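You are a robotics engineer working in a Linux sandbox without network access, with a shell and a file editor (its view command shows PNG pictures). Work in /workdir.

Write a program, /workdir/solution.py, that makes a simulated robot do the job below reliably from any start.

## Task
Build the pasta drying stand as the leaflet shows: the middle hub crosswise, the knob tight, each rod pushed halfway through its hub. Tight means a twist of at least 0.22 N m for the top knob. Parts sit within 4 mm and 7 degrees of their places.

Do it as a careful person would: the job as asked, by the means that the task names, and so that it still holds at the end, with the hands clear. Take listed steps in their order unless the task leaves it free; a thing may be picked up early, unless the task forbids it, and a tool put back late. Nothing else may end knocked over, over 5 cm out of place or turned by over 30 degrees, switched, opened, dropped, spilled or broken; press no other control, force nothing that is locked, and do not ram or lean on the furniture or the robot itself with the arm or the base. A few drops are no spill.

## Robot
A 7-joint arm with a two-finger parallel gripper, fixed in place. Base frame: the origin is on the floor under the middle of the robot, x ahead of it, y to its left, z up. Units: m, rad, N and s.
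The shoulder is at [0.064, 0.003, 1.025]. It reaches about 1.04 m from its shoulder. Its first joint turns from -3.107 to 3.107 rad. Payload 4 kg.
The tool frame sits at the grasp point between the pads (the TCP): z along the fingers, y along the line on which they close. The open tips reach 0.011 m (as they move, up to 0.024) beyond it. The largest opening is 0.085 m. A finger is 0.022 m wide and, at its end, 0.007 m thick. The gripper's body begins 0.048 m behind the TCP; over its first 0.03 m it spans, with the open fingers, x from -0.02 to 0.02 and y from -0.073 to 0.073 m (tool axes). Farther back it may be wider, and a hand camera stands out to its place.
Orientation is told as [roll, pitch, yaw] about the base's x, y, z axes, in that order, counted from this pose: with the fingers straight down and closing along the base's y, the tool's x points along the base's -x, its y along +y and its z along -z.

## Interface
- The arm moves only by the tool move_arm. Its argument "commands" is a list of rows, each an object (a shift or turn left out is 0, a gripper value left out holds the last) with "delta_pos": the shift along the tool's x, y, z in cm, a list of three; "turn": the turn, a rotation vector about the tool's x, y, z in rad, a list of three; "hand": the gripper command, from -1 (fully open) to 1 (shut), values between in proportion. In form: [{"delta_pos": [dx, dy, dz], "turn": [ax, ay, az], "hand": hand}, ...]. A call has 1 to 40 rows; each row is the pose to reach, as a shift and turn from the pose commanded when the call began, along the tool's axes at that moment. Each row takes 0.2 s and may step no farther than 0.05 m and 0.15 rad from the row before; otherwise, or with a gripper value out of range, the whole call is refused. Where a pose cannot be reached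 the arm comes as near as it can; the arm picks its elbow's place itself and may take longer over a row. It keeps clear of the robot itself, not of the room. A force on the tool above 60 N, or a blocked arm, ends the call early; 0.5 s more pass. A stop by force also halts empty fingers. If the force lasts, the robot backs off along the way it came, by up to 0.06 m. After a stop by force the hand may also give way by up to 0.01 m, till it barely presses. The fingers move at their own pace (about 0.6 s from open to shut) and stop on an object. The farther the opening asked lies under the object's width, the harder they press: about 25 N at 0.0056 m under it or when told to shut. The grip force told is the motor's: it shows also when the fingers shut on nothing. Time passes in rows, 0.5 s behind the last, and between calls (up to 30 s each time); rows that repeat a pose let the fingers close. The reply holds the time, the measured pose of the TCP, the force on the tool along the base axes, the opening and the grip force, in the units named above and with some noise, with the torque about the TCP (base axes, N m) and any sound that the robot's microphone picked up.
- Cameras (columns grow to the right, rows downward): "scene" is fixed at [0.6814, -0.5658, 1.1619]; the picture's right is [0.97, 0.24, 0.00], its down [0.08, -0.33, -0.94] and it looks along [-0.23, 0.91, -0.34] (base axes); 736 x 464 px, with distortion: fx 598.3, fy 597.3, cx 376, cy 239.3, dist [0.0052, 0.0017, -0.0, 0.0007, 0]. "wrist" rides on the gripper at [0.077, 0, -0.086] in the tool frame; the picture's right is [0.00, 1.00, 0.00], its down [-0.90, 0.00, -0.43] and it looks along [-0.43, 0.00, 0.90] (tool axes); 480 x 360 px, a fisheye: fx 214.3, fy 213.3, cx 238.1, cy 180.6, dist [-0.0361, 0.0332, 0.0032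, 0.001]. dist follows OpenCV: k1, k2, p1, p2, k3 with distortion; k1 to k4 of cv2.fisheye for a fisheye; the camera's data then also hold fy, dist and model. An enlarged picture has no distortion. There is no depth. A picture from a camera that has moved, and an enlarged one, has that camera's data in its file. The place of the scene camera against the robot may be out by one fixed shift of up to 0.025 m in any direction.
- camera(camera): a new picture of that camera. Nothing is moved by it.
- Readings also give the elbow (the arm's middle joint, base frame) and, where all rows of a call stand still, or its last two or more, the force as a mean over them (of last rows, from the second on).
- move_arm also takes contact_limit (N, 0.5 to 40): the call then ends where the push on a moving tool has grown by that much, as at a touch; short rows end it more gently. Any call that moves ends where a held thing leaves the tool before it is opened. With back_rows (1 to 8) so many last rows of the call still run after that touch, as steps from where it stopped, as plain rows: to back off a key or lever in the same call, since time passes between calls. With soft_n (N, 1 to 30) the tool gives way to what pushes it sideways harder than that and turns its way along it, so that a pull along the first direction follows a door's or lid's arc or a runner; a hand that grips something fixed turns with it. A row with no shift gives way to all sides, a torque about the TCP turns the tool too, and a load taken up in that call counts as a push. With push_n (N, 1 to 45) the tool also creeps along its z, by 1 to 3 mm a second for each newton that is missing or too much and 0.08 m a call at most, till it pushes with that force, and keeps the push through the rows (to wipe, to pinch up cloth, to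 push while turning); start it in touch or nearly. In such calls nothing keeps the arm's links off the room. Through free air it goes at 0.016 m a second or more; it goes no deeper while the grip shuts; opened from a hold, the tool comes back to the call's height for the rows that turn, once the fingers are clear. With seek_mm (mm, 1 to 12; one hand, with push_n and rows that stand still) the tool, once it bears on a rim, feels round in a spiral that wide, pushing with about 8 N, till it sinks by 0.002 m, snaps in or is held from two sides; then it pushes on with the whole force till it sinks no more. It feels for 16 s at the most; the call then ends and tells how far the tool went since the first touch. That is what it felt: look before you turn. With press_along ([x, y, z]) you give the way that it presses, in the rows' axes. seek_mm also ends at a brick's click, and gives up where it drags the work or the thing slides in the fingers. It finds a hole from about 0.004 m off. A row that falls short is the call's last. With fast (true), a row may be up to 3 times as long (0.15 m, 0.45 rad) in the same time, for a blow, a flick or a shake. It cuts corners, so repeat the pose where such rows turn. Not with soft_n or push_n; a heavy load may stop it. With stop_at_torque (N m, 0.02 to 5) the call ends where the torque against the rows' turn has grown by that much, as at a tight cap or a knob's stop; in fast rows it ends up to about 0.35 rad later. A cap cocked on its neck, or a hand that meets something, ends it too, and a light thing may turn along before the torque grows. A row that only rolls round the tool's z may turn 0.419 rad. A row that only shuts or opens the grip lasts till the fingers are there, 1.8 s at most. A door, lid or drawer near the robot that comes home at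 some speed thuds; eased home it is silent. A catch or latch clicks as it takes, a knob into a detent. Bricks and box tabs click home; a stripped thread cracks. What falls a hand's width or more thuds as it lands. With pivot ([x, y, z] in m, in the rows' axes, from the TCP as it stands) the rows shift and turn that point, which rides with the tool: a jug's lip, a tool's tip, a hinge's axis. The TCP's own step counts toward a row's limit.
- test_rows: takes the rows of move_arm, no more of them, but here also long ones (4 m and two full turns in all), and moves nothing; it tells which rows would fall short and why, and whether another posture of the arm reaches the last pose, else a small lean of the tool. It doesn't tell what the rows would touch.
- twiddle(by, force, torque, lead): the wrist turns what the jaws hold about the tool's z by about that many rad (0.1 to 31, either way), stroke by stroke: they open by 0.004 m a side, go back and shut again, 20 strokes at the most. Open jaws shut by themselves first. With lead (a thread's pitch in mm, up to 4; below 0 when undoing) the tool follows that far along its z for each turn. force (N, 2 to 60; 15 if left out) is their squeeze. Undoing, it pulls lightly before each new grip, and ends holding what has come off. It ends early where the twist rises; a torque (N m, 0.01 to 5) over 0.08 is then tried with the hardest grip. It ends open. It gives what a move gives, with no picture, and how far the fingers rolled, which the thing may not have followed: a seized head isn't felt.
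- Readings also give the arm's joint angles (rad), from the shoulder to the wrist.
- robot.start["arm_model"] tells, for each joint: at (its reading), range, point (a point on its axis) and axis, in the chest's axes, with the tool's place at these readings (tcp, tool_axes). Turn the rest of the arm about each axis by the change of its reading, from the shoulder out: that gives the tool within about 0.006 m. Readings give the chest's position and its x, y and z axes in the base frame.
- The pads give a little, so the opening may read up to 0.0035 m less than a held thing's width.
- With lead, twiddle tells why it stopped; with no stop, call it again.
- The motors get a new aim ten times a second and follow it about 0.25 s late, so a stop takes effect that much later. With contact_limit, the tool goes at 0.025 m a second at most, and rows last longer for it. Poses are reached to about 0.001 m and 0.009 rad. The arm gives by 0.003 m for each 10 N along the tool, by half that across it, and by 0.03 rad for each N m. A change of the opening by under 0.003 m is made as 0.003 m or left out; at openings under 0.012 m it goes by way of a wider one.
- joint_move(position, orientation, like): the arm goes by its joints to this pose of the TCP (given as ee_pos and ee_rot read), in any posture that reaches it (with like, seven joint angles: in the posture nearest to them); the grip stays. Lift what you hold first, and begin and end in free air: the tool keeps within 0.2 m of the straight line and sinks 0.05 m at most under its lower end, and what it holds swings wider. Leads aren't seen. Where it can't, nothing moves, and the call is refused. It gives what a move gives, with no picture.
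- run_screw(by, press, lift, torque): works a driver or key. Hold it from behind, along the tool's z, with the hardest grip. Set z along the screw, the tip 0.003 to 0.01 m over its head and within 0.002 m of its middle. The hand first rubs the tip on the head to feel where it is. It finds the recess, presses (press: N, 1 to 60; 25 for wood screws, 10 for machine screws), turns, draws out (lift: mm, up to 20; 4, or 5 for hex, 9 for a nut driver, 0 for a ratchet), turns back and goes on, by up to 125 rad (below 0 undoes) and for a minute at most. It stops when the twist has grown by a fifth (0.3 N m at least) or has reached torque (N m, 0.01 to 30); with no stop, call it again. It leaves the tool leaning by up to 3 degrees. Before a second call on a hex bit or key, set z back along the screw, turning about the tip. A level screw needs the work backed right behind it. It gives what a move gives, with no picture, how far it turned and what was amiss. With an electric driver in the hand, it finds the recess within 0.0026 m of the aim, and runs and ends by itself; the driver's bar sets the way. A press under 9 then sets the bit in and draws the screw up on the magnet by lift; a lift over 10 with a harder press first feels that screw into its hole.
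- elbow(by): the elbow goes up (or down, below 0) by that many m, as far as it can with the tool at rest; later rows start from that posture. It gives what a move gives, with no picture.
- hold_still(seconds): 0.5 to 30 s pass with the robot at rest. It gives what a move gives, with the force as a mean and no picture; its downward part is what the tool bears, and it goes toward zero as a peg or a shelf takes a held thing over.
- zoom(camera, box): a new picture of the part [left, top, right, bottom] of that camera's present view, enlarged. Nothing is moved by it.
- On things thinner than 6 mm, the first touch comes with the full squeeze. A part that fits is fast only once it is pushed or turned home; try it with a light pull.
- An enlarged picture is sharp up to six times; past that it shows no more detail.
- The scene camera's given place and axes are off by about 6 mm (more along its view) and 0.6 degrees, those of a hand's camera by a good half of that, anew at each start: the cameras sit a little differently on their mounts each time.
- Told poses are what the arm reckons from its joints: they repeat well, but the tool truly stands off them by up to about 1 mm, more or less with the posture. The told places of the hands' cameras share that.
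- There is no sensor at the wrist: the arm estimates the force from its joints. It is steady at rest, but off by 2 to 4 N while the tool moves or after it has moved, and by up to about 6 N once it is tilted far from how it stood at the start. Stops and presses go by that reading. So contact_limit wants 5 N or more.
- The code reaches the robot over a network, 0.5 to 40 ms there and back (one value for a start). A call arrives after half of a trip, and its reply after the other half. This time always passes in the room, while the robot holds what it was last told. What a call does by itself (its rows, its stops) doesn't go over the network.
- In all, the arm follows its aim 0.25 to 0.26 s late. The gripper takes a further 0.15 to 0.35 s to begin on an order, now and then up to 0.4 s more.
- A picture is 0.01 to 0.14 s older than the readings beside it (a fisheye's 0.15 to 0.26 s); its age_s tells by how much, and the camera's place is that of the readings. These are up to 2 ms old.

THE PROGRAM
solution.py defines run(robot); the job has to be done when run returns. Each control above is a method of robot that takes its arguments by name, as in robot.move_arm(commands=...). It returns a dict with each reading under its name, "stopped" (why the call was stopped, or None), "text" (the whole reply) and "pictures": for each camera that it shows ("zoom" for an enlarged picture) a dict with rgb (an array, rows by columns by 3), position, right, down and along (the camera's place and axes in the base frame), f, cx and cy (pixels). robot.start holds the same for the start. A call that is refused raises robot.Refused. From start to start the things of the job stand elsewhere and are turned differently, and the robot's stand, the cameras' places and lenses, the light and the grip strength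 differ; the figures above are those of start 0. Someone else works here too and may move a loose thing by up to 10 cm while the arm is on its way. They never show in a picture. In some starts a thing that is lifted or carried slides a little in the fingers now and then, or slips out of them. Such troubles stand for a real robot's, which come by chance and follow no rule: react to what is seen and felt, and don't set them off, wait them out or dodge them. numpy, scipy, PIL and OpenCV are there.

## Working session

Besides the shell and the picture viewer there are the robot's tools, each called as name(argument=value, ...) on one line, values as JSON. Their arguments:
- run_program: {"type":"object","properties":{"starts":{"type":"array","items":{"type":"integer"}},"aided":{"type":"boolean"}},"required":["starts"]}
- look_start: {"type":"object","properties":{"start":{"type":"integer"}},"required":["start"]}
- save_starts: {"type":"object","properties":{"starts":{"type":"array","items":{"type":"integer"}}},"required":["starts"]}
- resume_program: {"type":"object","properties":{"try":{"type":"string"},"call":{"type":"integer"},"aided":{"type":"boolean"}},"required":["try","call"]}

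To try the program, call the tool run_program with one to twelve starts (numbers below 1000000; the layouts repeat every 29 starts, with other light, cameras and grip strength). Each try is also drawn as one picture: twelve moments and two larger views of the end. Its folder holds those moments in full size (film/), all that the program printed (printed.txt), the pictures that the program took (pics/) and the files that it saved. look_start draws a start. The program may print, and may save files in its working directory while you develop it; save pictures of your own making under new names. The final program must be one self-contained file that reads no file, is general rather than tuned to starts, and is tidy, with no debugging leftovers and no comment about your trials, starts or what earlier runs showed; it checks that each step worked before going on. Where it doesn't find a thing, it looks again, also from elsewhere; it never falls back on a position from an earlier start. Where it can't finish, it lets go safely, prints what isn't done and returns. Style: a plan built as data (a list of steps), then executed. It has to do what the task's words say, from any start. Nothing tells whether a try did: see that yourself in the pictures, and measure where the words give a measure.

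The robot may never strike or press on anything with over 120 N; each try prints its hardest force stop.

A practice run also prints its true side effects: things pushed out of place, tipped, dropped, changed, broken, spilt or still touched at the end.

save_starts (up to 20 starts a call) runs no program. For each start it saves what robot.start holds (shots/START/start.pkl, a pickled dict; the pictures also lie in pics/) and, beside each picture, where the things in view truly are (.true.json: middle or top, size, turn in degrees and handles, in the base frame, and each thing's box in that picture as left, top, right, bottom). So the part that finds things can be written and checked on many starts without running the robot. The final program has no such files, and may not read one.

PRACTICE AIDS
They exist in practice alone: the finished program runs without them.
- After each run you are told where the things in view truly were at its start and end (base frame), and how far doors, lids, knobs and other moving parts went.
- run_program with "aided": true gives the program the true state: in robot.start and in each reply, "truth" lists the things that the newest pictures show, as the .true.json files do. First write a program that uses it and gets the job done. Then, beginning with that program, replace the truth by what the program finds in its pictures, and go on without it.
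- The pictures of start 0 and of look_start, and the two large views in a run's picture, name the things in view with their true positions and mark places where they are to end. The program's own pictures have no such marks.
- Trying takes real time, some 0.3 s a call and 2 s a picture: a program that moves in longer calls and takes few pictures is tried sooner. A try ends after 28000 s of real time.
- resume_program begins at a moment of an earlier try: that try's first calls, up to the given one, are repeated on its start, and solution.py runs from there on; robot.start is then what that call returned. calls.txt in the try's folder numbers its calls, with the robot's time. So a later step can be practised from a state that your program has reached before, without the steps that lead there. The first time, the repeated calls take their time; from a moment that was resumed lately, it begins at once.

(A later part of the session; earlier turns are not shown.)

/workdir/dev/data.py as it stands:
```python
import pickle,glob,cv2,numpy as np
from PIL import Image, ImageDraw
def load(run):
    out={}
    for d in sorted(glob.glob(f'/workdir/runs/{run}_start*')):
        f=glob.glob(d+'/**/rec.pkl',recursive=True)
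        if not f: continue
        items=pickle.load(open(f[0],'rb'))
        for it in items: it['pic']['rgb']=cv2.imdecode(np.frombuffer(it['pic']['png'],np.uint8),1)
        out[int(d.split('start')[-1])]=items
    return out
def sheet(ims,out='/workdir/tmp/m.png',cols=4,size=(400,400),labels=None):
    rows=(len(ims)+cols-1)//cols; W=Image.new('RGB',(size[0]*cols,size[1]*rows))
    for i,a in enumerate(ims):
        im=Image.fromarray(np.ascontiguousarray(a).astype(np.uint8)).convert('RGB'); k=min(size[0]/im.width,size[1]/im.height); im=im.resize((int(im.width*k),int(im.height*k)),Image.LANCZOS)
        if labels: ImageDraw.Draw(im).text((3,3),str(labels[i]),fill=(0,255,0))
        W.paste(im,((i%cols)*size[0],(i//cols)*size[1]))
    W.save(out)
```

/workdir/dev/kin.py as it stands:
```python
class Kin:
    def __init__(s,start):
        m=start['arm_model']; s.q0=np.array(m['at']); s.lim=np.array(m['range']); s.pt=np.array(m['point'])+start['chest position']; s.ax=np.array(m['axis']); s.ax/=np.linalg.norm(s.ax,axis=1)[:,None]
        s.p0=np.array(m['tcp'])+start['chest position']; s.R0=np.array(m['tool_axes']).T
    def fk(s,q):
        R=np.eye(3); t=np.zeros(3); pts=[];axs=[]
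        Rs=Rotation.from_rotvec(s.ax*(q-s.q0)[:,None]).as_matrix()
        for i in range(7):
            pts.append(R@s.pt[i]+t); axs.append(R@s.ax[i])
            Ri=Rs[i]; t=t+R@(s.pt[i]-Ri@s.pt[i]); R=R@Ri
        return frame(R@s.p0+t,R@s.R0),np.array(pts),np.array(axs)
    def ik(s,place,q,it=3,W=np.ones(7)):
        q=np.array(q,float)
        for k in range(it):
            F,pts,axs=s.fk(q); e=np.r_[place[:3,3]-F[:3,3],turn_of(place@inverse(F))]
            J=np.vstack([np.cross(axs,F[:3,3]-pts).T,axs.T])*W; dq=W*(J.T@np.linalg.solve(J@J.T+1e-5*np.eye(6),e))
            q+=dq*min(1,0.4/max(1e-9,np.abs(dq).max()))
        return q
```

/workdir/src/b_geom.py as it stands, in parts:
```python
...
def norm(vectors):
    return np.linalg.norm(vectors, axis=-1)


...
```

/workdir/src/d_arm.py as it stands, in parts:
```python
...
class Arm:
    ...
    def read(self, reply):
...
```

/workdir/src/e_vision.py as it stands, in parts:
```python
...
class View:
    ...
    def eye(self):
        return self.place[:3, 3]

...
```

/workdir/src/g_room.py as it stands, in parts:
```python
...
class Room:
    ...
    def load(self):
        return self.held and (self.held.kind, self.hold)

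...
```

View /workdir/tmp/m.png

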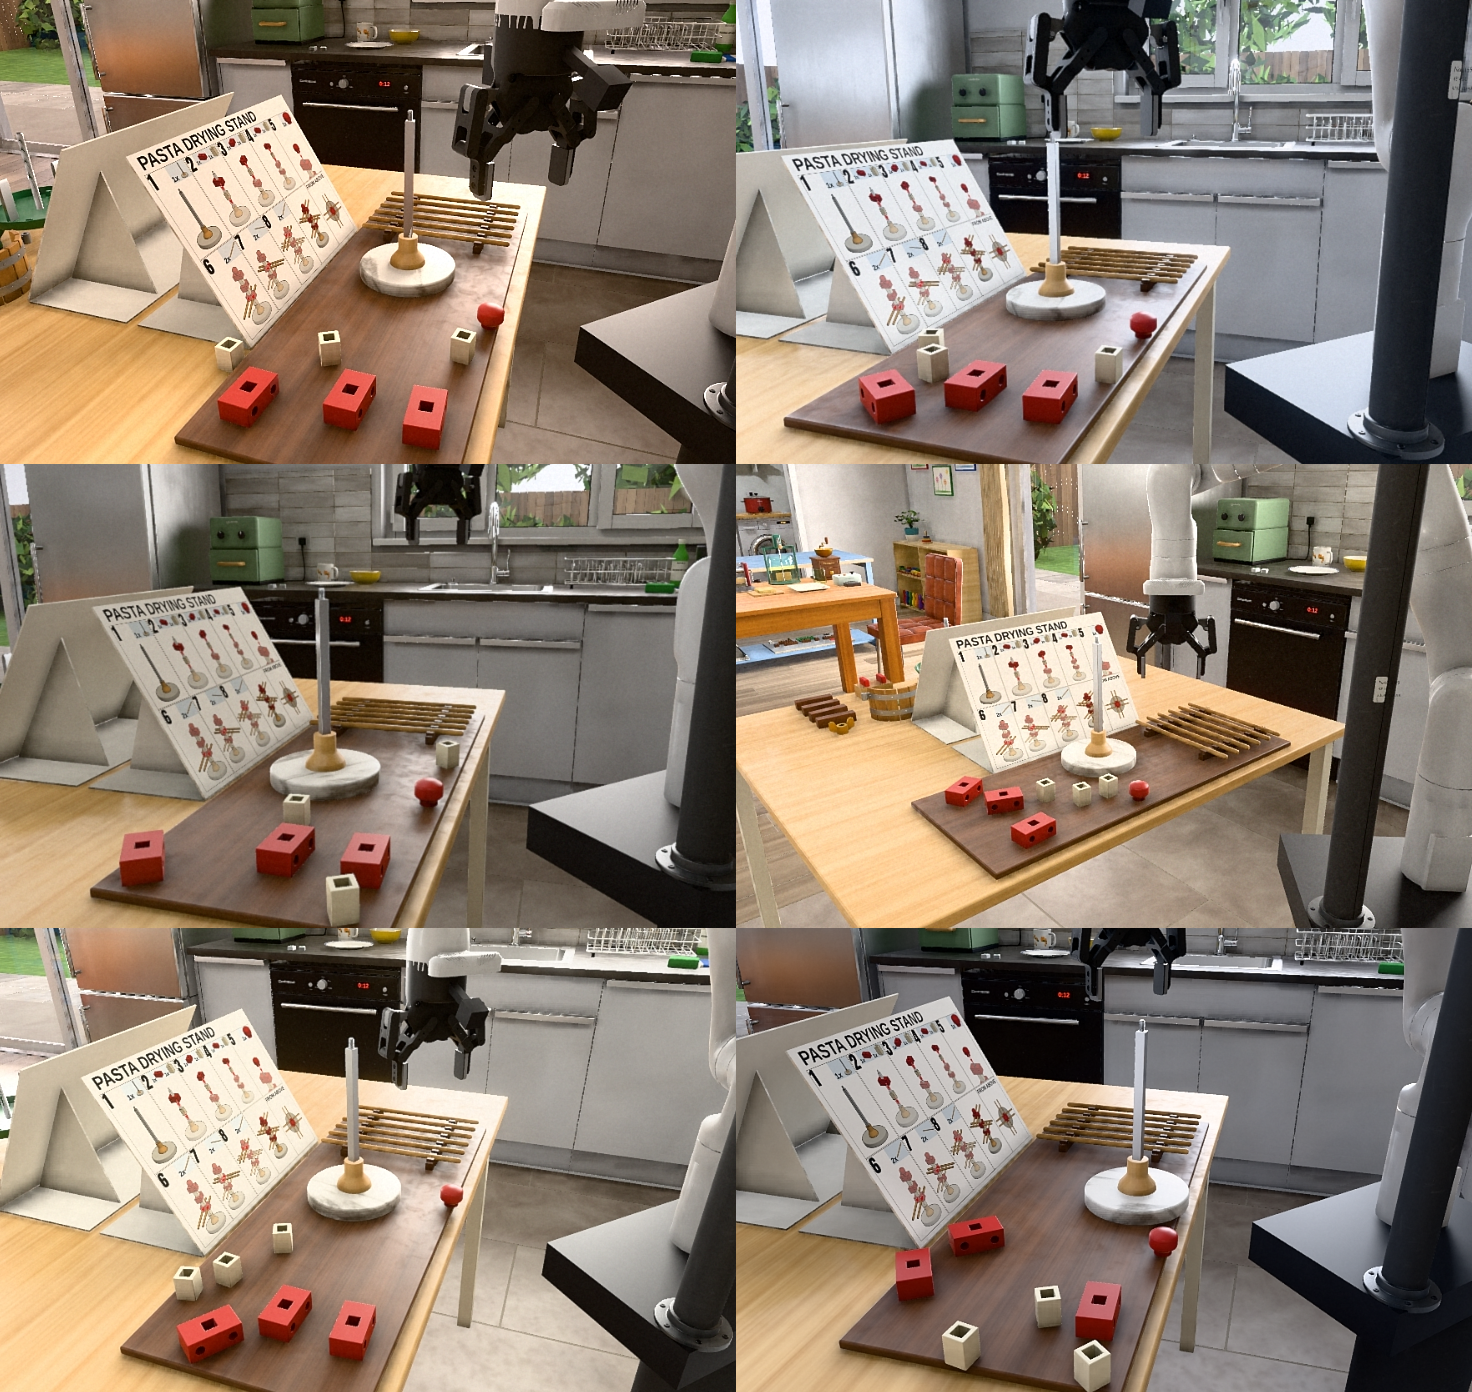

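```bash
cd /workdir && python3 - <<'E'
import pickle,numpy as np,cv2
px={2:(664,437),5:(697,394),13:(605,451),16:(684,410),27:(668,364)}
A=np.zeros((3,3));b=np.zeros(3);R=[]
for n,(u,v) in px.items():
    p=pickle.load(open(f'shots/{n}/start.pkl','rb'))['pictures']['scene']; h,w=p['rgb'].shape[:2]; u*=w/736; v*=h/464
    K=np.array([[p['f'],0,p['cx']],[0,p.get('fy',p['f']),p['cy']],[0,0,1]])
    x,y=cv2.undistortPoints(np.array([[[u,v]]],float),K,np.array(p.get('dist',[0]*5),float))[0,0]
    d=np.array(p['right'])*x+np.array(p['down'])*y+np.array(p['along']); d/=np.linalg.norm(d); e=np.array(p['position'])
    M=np.eye(3)-np.outer(d,d); A+=M;b+=M@e;R.append((e,d,p['f'],w,h))
c=np.linalg.solve(A,b);print(c)
for e,d,f,w,h in R: print(np.linalg.norm(np.cross(c-e,d)),np.linalg.norm(c-e),f,w,h)
E
ls runs/021_start122 runs/021_start122/film; grep -l "out of reach" runs/*/q.txt; grep -h "out of reach" runs/*/q.txt | cut -c1-330 | awk 'NR%3==1' | head -30
```

```text
[-0.04215804  0.14399082  0.72039162]
0.01468916913056545 0.7667500079862158 634.3 736 464
0.016215225206637835 0.8575482336793194 634.3 736 464
0.00991746248585036 1.031956585382356 634.3 736 464
0.0278448173006543 0.9184981272281219 578.5 736 464
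0.013555447442012689 0.9287964475718281 632.5 736 464
runs/021_start122:
calls.txt
film
film.png
log.txt
pics
printed.txt
q.txt
solution.py
views.pkl

runs/021_start122/film:
00_0s.png
01_38s.png
02_61s.png
03_96s.png
04_137s.png
05_190s.png
06_236s.png
07_326s.png
08_603s.png
09_784s.png
10_869s.png
11_985s.png
runs/016_start63/q.txt
runs/018_start100/q.txt
runs/018_start114/q.txt
runs/018_start87/q.txt
runs/018_start88/q.txt
runs/018_start90/q.txt
runs/018_start91/q.txt
runs/018_start92/q.txt
runs/018_start95/q.txt
runs/021_start100/q.txt
runs/021_start118/q.txt
runs/021_start119/q.txt
runs/021_start121/q.txt
runs/021_start122/q.txt
runs/021_start123/q.txt
runs/021_start124/q.txt
runs/021_start125/q.txt
runs/021_start126/q.txt
runs/021_start143/q.txt
72 move_arm 3 [0.3633, 0.4106, 1.0607] [3.061, -0.707, 1.597, 1.557, 0.686, 1.211, 0.063] [-0.2, -0.9, -0.2] 0.026 ['out of reach, approached as far as the arm can: row 3 (row 3: joint 1 at its end (1 is at the shoulder); short by 0.008 m and 0.0 rad)']
78 move_arm 2 [0.3651, 0.415, 1.0496] [3.06, -0.747, 1.573, 1.588, 0.742, 1.187, 0.023] [-0.7, 0.0, 0.6] 0.026 ['out of reach, approached as far as the arm can: row 2 (row 2: joint 1 at its end (1 is at the shoulder); short by 0.007 m and 0.0 rad)']
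90 move_arm 15 [0.2649, 0.366, 0.8659] [3.058, -0.925, 1.67, 2.285, 1.433, 0.74, -0.747] [0.4, 0.0, -0.9] 0.058 ['out of reach, approached as far as the arm can: row 4 (row 4: joint 1 at its end (1 is at the shoulder); short by 0.013 m and 0.0 rad)']
20 elbow 0 [0.3554, 0.5381, 1.0799] [1.21, 0.66, 0.206, 0.829, -0.016, 1.52, -0.656] [-1.2, -2.3, 0.2] 0.0853 ['out of reach, approached as far as the arm can: row 1']
116 elbow 0 [0.2707, 0.4978, 0.8778] [1.517, 0.541, 0.351, 1.848, -0.005, 0.421, -0.464] [-0.8, -2.8, 1.0] 0.0444 ['out of reach, approached as far as the arm can: row 1']
155 elbow 0 [0.2556, 0.5551, 0.9511] [1.478, 0.524, 0.29, 1.555, -0.061, 0.737, -0.272] [-1.5, -1.3, 1.3] 0.04 ['out of reach, approached as far as the arm can: row 1']
644 elbow 0 [0.396, 0.4776, 1.1474] [0.663, 0.581, -0.164, 0.838, -0.328, 1.593, 1.237] [-2.0, 0.1, 1.4] 0.0 ['out of reach, approached as far as the arm can: row 1']
763 elbow 0 [0.0401, 0.523, 1.0571] [1.534, 0.347, -0.391, 1.524, 0.565, 1.108, -1.215] [-1.9, -2.5, 3.3] 0.0236 ['out of reach, approached as far as the arm can: row 1']
769 elbow 0 [0.0401, 0.5229, 1.0571] [1.534, 0.347, -0.391, 1.524, 0.565, 1.108, -1.215] [-2.0, -2.4, 3.3] 0.0236 ['out of reach, approached as far as the arm can: row 1']
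775 elbow 0 [0.0401, 0.523, 1.0571] [1.534, 0.347, -0.391, 1.524, 0.565, 1.108, -1.215] [-2.0, -2.5, 3.2] 0.0236 ['out of reach, approached as far as the arm can: row 1']
781 elbow 0 [0.0401, 0.523, 1.0571] [1.534, 0.347, -0.391, 1.524, 0.565, 1.108, -1.215] [-2.0, -2.5, 3.2] 0.0236 ['out of reach, approached as far as the arm can: row 1']
787 elbow 0 [0.0401, 0.5229, 1.0571] [1.534, 0.347, -0.391, 1.524, 0.565, 1.108, -1.215] [-1.9, -2.4, 3.2] 0.0236 ['out of reach, approached as far as the arm can: row 1']
13 elbow 0 [0.3362, 0.2742, 1.0637] [0.794, 0.201, 0.36, 1.648, -0.422, 1.391, 1.847] [-1.8, 0.5, 0.1] 0.0852 ['out of reach, approached as far as the arm can: row 1']
128 elbow 0 [0.2931, 0.3346, 1.0853] [0.257, 0.251, -0.555, 1.548, -0.241, 1.353, 1.534] [-2.2, -1.2, -1.3] 0.04 ['out of reach, approached as far as the arm can: row 1']
212 elbow 0 [0.1066, 0.359, 0.9348] [1.381, 0.223, -0.456, 2.138, 0.7, 0.824, -1.808] [-2.0, -0.5, 0.6] 0.0444 ['out of reach, approached as far as the arm can: row 1']
218 elbow 0 [0.1066, 0.359, 0.9348] [1.381, 0.223, -0.456, 2.138, 0.7, 0.824, -1.808] [-2.1, -0.5, 0.7] 0.0444 ['out of reach, approached as far as the arm can: row 1']
224 elbow 0 [0.1066, 0.359, 0.9348] [1.381, 0.223, -0.456, 2.138, 0.7, 0.824, -1.808] [-2.1, -0.5, 0.7] 0.0444 ['out of reach, approached as far as the arm can: row 1']
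230 elbow 0 [0.1066, 0.359, 0.9348] [1.381, 0.223, -0.456, 2.138, 0.7, 0.824, -1.808] [-2.1, -0.3, 0.7] 0.0444 ['out of reach, approached as far as the arm can: row 1']
236 elbow 0 [0.1066, 0.359, 0.9348] [1.381, 0.223, -0.456, 2.138, 0.7, 0.824, -1.808] [-2.2, -0.3, 0.8] 0.0444 ['out of reach, approached as far as the arm can: row 1']
76 elbow 0 [0.2801, 0.2234, 0.9878] [-0.08, -0.241, -0.801, 2.281, -0.154, 0.627, -0.099] [-0.4, -0.6, 1.8] 0.0445 ['out of reach, approached as far as the arm can: row 1']
242 elbow 0 [0.4392, 0.2893, 1.0657] [1.141, 0.41, 0.415, 1.361, 0.192, 1.389, -1.553] [-1.7, -0.1, -0.3] 0.04 ['out of reach, approached as far as the arm can: row 1']
423 elbow 0 [0.4858, 0.3676, 1.0739] [1.079, 0.394, 0.284, 1.377, 0.236, 1.087, -0.902] [-2.2, 0.0, 1.6] 0.0095 ['out of reach, approached as far as the arm can: row 1']
473 elbow 0 [0.6601, 0.0815, 0.8331] [-0.192, 0.764, -0.271, 1.611, -0.279, 0.485, 1.031] [0.0, -0.1, 2.6] 0.0283 ['out of reach, approached as far as the arm can: row 1']
18 elbow 0 [0.3429, 0.3678, 1.0853] [1.246, 0.276, 0.351, 1.433, 0.014, 1.319, -0.689] [-0.6, -0.9, -0.4] 0.0851 ['out of reach, approached as far as the arm can: row 1']
69 elbow 0 [0.2612, 0.1705, 1.0538] [0.232, -0.449, -0.281, 2.225, -0.208, 0.92, 0.185] [0.4, -1.6, 1.0] 0.0853 ['out of reach, approached as far as the arm can: row 1']
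20 elbow 0 [0.4211, 0.4818, 1.0759] [1.154, 0.632, 0.384, 0.911, -0.126, 1.484, -0.59] [-1.1, -1.5, -0.1] 0.0851 ['out of reach, approached as far as the arm can: row 1']
138 elbow 0 [0.3996, 0.4236, 0.9468] [1.426, 0.374, 0.511, 2.131, -0.958, -0.059, 0.637] [-2.4, 0.1, 2.9] 0.0581 ['out of reach, approached as far as the arm can: row 1']
173 elbow 0 [0.3996, 0.424, 0.9787] [1.309, 0.293, 0.342, 2.08, 1.11, 0.159, -1.403] [0.2, -0.5, 2.8] 0.0445 ['out of reach, approached as far as the arm can: row 1']
348 elbow 0 [0.6082, 0.2777, 0.8329] [0.223, 0.737, -0.258, 1.665, 0.026, 0.347, 0.382] [-3.1, -0.8, 2.4] 0.0285 ['out of reach, approached as far as the arm can: row 1']
475 elbow 0 [0.5719, 0.338, 1.0229] [0.349, 0.867, -0.072, 0.689, -0.377, 1.688, 1.801] [-2.4, -1.7, -1.3] 0.0095 ['out of reach, approached as far as the arm can: row 1']
```

```bash
cd /workdir && cat > tmp/mast.py <<'E'
exec(open('dev/lib.py').read()); exec(open('dev/kin.py').read())
import re,ast
K=Kin(pickle.load(open('shots/0/start.pkl','rb')))
print(K.pt,K.ax,K.lim)
P=np.array([-0.042,0.144])
rows=[]
for f in sorted(glob.glob('runs/0[12]*/q.txt')):
    for l in open(f):
        m=re.findall(r'\[[^\]]*\]',l)
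        try: q=np.array(ast.literal_eval(m[1]))
        except: continue
        if len(q)!=7: continue
        F,pts,ax=K.fk(q)
        up=np.linspace(pts[1],pts[3],20); fo=np.linspace(pts[3],pts[5],30); ha=np.linspace(pts[5],F[:3,3],10)
        d=[norm(s[:,:2]-P).min() for s in (up,fo,ha)]
        rows.append((min(d),d,'body' in l,f.split('/')[1],l.split()[0],l.split()[1],q,fo[norm(fo[:,:2]-P).argmin()]))
rows.sort(key=lambda r:r[0]); seen=set()
n=0
for r in rows:
    key=(r[3],tuple(np.round(r[6],1)))
    if key in seen: continue
    seen.add(key)
    if r[0]<0.125 or r[2]: print(np.round(r[1],3)*1000,r[2],r[3],r[4],r[5],r[6],r[7]); n+=1
E
python3 tmp/mast.py | head -90
```

```text
[[ 0.06  0.    0.9 ]
 [ 0.06  0.    1.02]
 [ 0.15 -0.11  1.18]
 [ 0.23 -0.23  1.33]
 [ 0.39 -0.1   1.36]
 [ 0.47 -0.04  1.38]
 [ 0.47 -0.04  1.21]] [[ 0.    0.    1.  ]
 [-0.83 -0.55  0.  ]
 [-0.38  0.58 -0.72]
 [-0.52  0.51  0.69]
 [-0.78 -0.62 -0.13]
 [-0.62  0.78  0.  ]
 [-0.   -0.    1.  ]] [[-3.05  3.05]
 [-2.2   2.2 ]
 [-3.05  3.05]
 [ 0.03  2.53]
 [-3.05  3.05]
 [-2.04  2.04]
 [-3.05  3.05]]
[171.  42. 102.] False 021_start118 173 move_arm [ 0.26 -0.48 -0.81  2.1  -0.21  0.97 -0.33] [-0.01  0.12  1.36]
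[182.  48.  98.] False 021_start125 124 move_arm [ 0.64 -0.28 -0.81  2.04  0.09  0.95 -0.72] [0.01 0.14 1.37]
[163.  49. 114.] False 018_start90 70 move_arm [ 0.14 -0.53 -0.77  2.14 -0.27  0.98 -0.2 ] [-0.01  0.11  1.35]
[175.  49. 104.] False 021_start118 107 move_arm [ 0.33 -0.45 -0.79  2.1  -0.15  0.96 -0.4 ] [-0.    0.12  1.36]
[177.  52. 102.] False 021_start118 139 move_arm [ 0.38 -0.43 -0.78  2.11 -0.11  0.95 -0.45] [0.   0.12 1.36]
[182.  55.  98.] False 021_start125 202 move_arm [ 0.8  -0.25 -0.71  2.04  0.16  0.96 -0.81] [0.01 0.14 1.37]
[182.  60.  98.] False 021_start125 85 move_arm [ 0.93 -0.22 -0.62  2.05  0.22  0.97 -0.87] [0.02 0.14 1.37]
[152.  61. 107.] True 021_start143 314 move_arm [ 1.79  0.07 -0.07  2.26  0.47  1.06 -1.38] [0.02 0.16 1.31]
[175.  62. 120.] True 021_start125 167 move_arm [ 2.47 -0.08  0.56  1.97  0.5   1.09 -1.33] [0.02 0.17 1.38]
[149.  62. 111.] True 021_start143 338 move_arm [ 1.84  0.08  0.01  2.26  0.45  1.06 -1.36] [0.02 0.16 1.32]
[174.  63. 124.] True 021_start124 87 move_arm [ 2.68 -0.1   0.73  1.89  0.28  1.3  -1.42] [0.01 0.17 1.4 ]
[174.  63. 128.] True 021_start118 110 move_arm [ 2.74 -0.07  0.82  1.97  0.52  1.13 -1.45] [0.02 0.17 1.38]
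[151.  63. 110.] True 021_start143 322 move_arm [ 1.77  0.08 -0.07  2.26  0.45  1.06 -1.37] [0.02 0.16 1.32]
[148.  63. 112.] True 021_start143 354 move_arm [ 1.82  0.08 -0.01  2.25  0.45  1.06 -1.37] [0.02 0.16 1.32]
[174.  63. 126.] True 021_start118 141 move_arm [ 2.77 -0.08  0.84  1.97  0.53  1.13 -1.46] [0.02 0.17 1.38]
[135.  63. 152.] False 021_start125 80 move_arm [-0.13 -0.62 -0.56  2.18 -0.53  1.12  0.53] [-0.02  0.08  1.35]
[179.  63. 107.] False 021_start124 84 move_arm [ 0.42 -0.45 -0.65  2.04 -0.19  1.29 -0.41] [0.01 0.11 1.38]
[174.  63. 120.] True 021_start125 88 move_arm [ 2.59 -0.09  0.67  1.97  0.52  1.1  -1.35] [0.02 0.17 1.38]
[173.  64. 127.] True 021_start118 175 move_arm [ 2.82 -0.08  0.89  1.97  0.53  1.14 -1.47] [0.02 0.17 1.38]
[174.  64. 131.] False 018_start90 73 move_arm [ 2.71 -0.06  0.82  1.97  0.52  1.13 -1.49] [0.02 0.17 1.38]
[174.  64. 127.] True 021_start118 74 move_arm [ 2.76 -0.08  0.84  1.97  0.53  1.13 -1.45] [0.02 0.17 1.38]
[181.  67.  98.] False 021_start125 203 elbow [ 1.21 -0.2  -0.42  2.05  0.29  0.99 -0.97] [0.02 0.15 1.37]
[180.  70. 134.] False 018_start95 84 move_arm [ 1.4  -0.04 -0.35  1.95  0.4   1.4  -2.03] [0.03 0.16 1.38]
[ 71. 156. 399.] False 021_start100 86 move_arm [ 1.81  0.8   0.3   1.49  0.05  0.61 -0.79] [-0.01  0.3   1.32]
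[ 72. 158. 402.] False 018_start100 88 move_arm [ 1.8   0.81  0.29  1.48  0.05  0.63 -0.78] [-0.01  0.3   1.31]
[117.  72. 194.] False 021_start124 70 move_arm [-0.27 -0.58 -0.44  2.12 -0.33  1.39  0.51] [-0.04  0.07  1.37]
[179.  72. 134.] False 018_start95 85 joint_move [ 1.62 -0.05 -0.14  1.96  0.41  1.41 -2.04] [0.03 0.16 1.38]
[154.  72. 178.] True 021_start118 177 move_arm [ 2.7   0.04  1.03  1.87  0.33  1.07 -1.14] [0.03 0.15 1.4 ]
[156.  72. 178.] True 021_start125 129 move_arm [ 2.48  0.04  0.78  1.84  0.33  1.06 -1.06] [0.03 0.15 1.4 ]
[181.  72. 140.] False 021_start143 305 move_arm [ 1.09 -0.07 -0.58  1.86  0.38  1.47 -0.98] [0.03 0.16 1.4 ]
[152.  72. 181.] True 021_start118 112 move_arm [ 2.62  0.04  0.95  1.86  0.32  1.07 -1.12] [0.03 0.15 1.4 ]
[155.  73. 179.] True 021_start125 90 move_arm [ 2.48  0.04  0.79  1.84  0.32  1.06 -1.04] [0.03 0.15 1.4 ]
[ 73. 109. 294.] False 021_start121 168 move_arm [ 1.79  0.62  0.13  1.86  0.15  0.35 -0.52] [0.01 0.24 1.37]
[151.  74. 184.] True 021_start125 207 move_arm [ 2.43  0.05  0.75  1.83  0.3   1.06 -1.01] [0.03 0.16 1.4 ]
[153.  74. 182.] True 021_start125 169 move_arm [ 2.36  0.04  0.67  1.83  0.31  1.06 -1.03] [0.03 0.15 1.4 ]
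[179.  75.  97.] False 021_start125 204 joint_move [ 1.63 -0.19 -0.09  2.06  0.39  1.03 -1.09] [0.03 0.16 1.36]
[ 75. 168. 416.] False 018_start100 94 move_arm [ 1.78  0.83  0.3   1.44  0.02  0.63 -0.74] [0.   0.31 1.31]
[179.  75.  98.] False 021_start125 87 joint_move [ 1.67 -0.19 -0.06  2.06  0.4   1.03 -1.11] [0.03 0.16 1.36]
[ 76. 111. 292.] False 018_start92 169 move_arm [ 1.78  0.61  0.11  1.86  0.21  0.35 -0.58] [0.02 0.24 1.37]
[ 77. 112. 296.] False 021_start121 171 move_arm [ 1.77  0.62  0.1   1.85  0.2   0.37 -0.57] [0.02 0.24 1.37]
[ 77. 111. 291.] False 018_start92 166 move_arm [ 1.77  0.61  0.1   1.86  0.21  0.36 -0.58] [0.02 0.24 1.37]
[ 77. 146. 310.] False 018_start92 170 move_arm [ 1.77  0.74  0.12  1.83  0.21  0.25 -0.59] [0.01 0.28 1.33]
[ 77. 147. 313.] False 021_start121 172 move_arm [ 1.77  0.75  0.12  1.82  0.2   0.26 -0.59] [0.01 0.28 1.33]
[ 77. 188. 416.] False 018_start100 93 move_arm [ 1.77  0.91  0.28  1.46  0.04  0.53 -0.78] [-0.    0.33  1.28]
[ 77. 187. 415.] False 021_start100 87 move_arm [ 1.77  0.9   0.28  1.46  0.04  0.53 -0.78] [-0.    0.33  1.28]
[ 78. 188. 418.] False 021_start100 88 move_arm [ 1.77  0.91  0.28  1.45  0.04  0.55 -0.78] [0.   0.33 1.28]
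[ 78. 170. 417.] False 021_start100 89 move_arm [ 1.77  0.83  0.28  1.43  0.05  0.64 -0.77] [0.   0.31 1.31]
[162.  78. 177.] False 021_start125 130 joint_move [ 1.87  0.04  0.14  1.83  0.35  1.07 -1.09] [0.03 0.16 1.4 ]
[ 78. 194. 433.] False 021_start143 179 move_arm [ 1.77  0.94 -0.31  1.18  0.63  1.22 -2.1 ] [-0.    0.33  1.27]
[182.  78. 104.] False 021_start118 108 elbow [ 0.9  -0.29 -0.51  2.11  0.18  0.96 -0.83] [0.03 0.12 1.36]
[161.  79. 178.] False 021_start125 91 joint_move [ 1.9   0.04  0.18  1.83  0.35  1.07 -1.07] [0.03 0.16 1.4 ]
[ 79. 125. 313.] False 021_start121 174 move_arm [ 1.76  0.66  0.1   1.8   0.2   0.37 -0.57] [0.02 0.25 1.36]
[142.  79. 143.] False 021_start143 347 move_arm [ 1.77  0.1   0.04  2.19  0.47  1.07 -1.26] [0.04 0.15 1.34]
[ 79. 148. 300.] False 021_start124 290 move_arm [1.76 0.74 0.22 1.92 1.2  0.53 0.86] [0.01 0.28 1.33]
[ 80. 125. 310.] False 018_start92 172 move_arm [ 1.75  0.65  0.09  1.81  0.21  0.36 -0.57] [0.02 0.25 1.36]
[141.  80. 145.] False 021_start143 331 move_arm [ 1.79  0.1   0.07  2.19  0.46  1.06 -1.25] [0.04 0.16 1.34]
[160.  80. 181.] False 021_start125 170 joint_move [ 1.81  0.05  0.09  1.82  0.34  1.07 -1.07] [0.04 0.15 1.4 ]
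[146.  80. 141.] False 021_start143 307 move_arm [ 1.72  0.09 -0.01  2.19  0.48  1.06 -1.25] [0.04 0.16 1.34]
[162.  81. 177.] False 021_start118 178 joint_move [ 1.88  0.04  0.17  1.85  0.37  1.08 -1.19] [0.04 0.16 1.4 ]
[179.  81. 141.] False 021_start143 306 joint_move [ 1.76 -0.07  0.04  1.88  0.41  1.5  -1.04] [0.04 0.16 1.4 ]
[157.  81. 185.] False 021_start125 208 joint_move [ 1.81  0.05  0.1   1.81  0.34  1.07 -1.06] [0.04 0.16 1.4 ]
[142.  81. 145.] False 021_start143 355 move_arm [ 1.75  0.1   0.03  2.19  0.47  1.06 -1.25] [0.04 0.16 1.34]
[160.  82. 181.] False 021_start118 113 joint_move [ 1.84  0.04  0.14  1.84  0.36  1.08 -1.18] [0.04 0.15 1.4 ]
[182.  82. 107.] False 021_start124 85 elbow [ 0.8  -0.36 -0.48  2.04 -0.04  1.26 -0.65] [0.04 0.12 1.38]
[ 84. 213. 434.] False 021_start143 183 move_arm [ 1.73  1.   -0.3   1.23  0.67  1.12 -2.15] [0.01 0.35 1.25]
[ 84. 199. 434.] False 021_start143 185 move_arm [ 1.73  0.94 -0.31  1.2   0.64  1.2  -2.1 ] [0.01 0.34 1.27]
[ 84. 183. 322.] False 021_start124 295 move_arm [1.73 0.87 0.3  1.88 1.36 0.41 0.72] [0.01 0.32 1.3 ]
[ 84. 129. 328.] False 021_start143 51 move_arm [ 1.73  0.65  0.2   1.79 -0.01  0.38 -0.32] [0.03 0.25 1.36]
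[131.  84. 125.] False 021_start143 73 move_arm [ 1.66  0.15 -0.07  2.33  0.71  0.72 -1.97] [0.04 0.16 1.31]
[160.  84. 183.] False 021_start118 77 joint_move [ 1.75  0.05  0.04  1.83  0.36  1.08 -1.18] [0.04 0.15 1.4 ]
[ 93.  84. 288.] False 021_start124 808 move_arm [-0.47 -0.3  -0.72  1.78 -0.37  1.18  0.41] [-0.02  0.06  1.43]Traceback (most recent call last):
  File "/workdir/tmp/mast.py", line 23, in <module>
    if r[0]<0.125 or r[2]: print(np.round(r[1],3)*1000,r[2],r[3],r[4],r[5],r[6],r[7]); n+=1
                           ~~~~~^^^^^^^^^^^^^^^^^^^^^^^^^^^^^^^^^^^^^^^^^^^^^^^^^^^^^
BrokenPipeError: [Errno 32] Broken pipe
```

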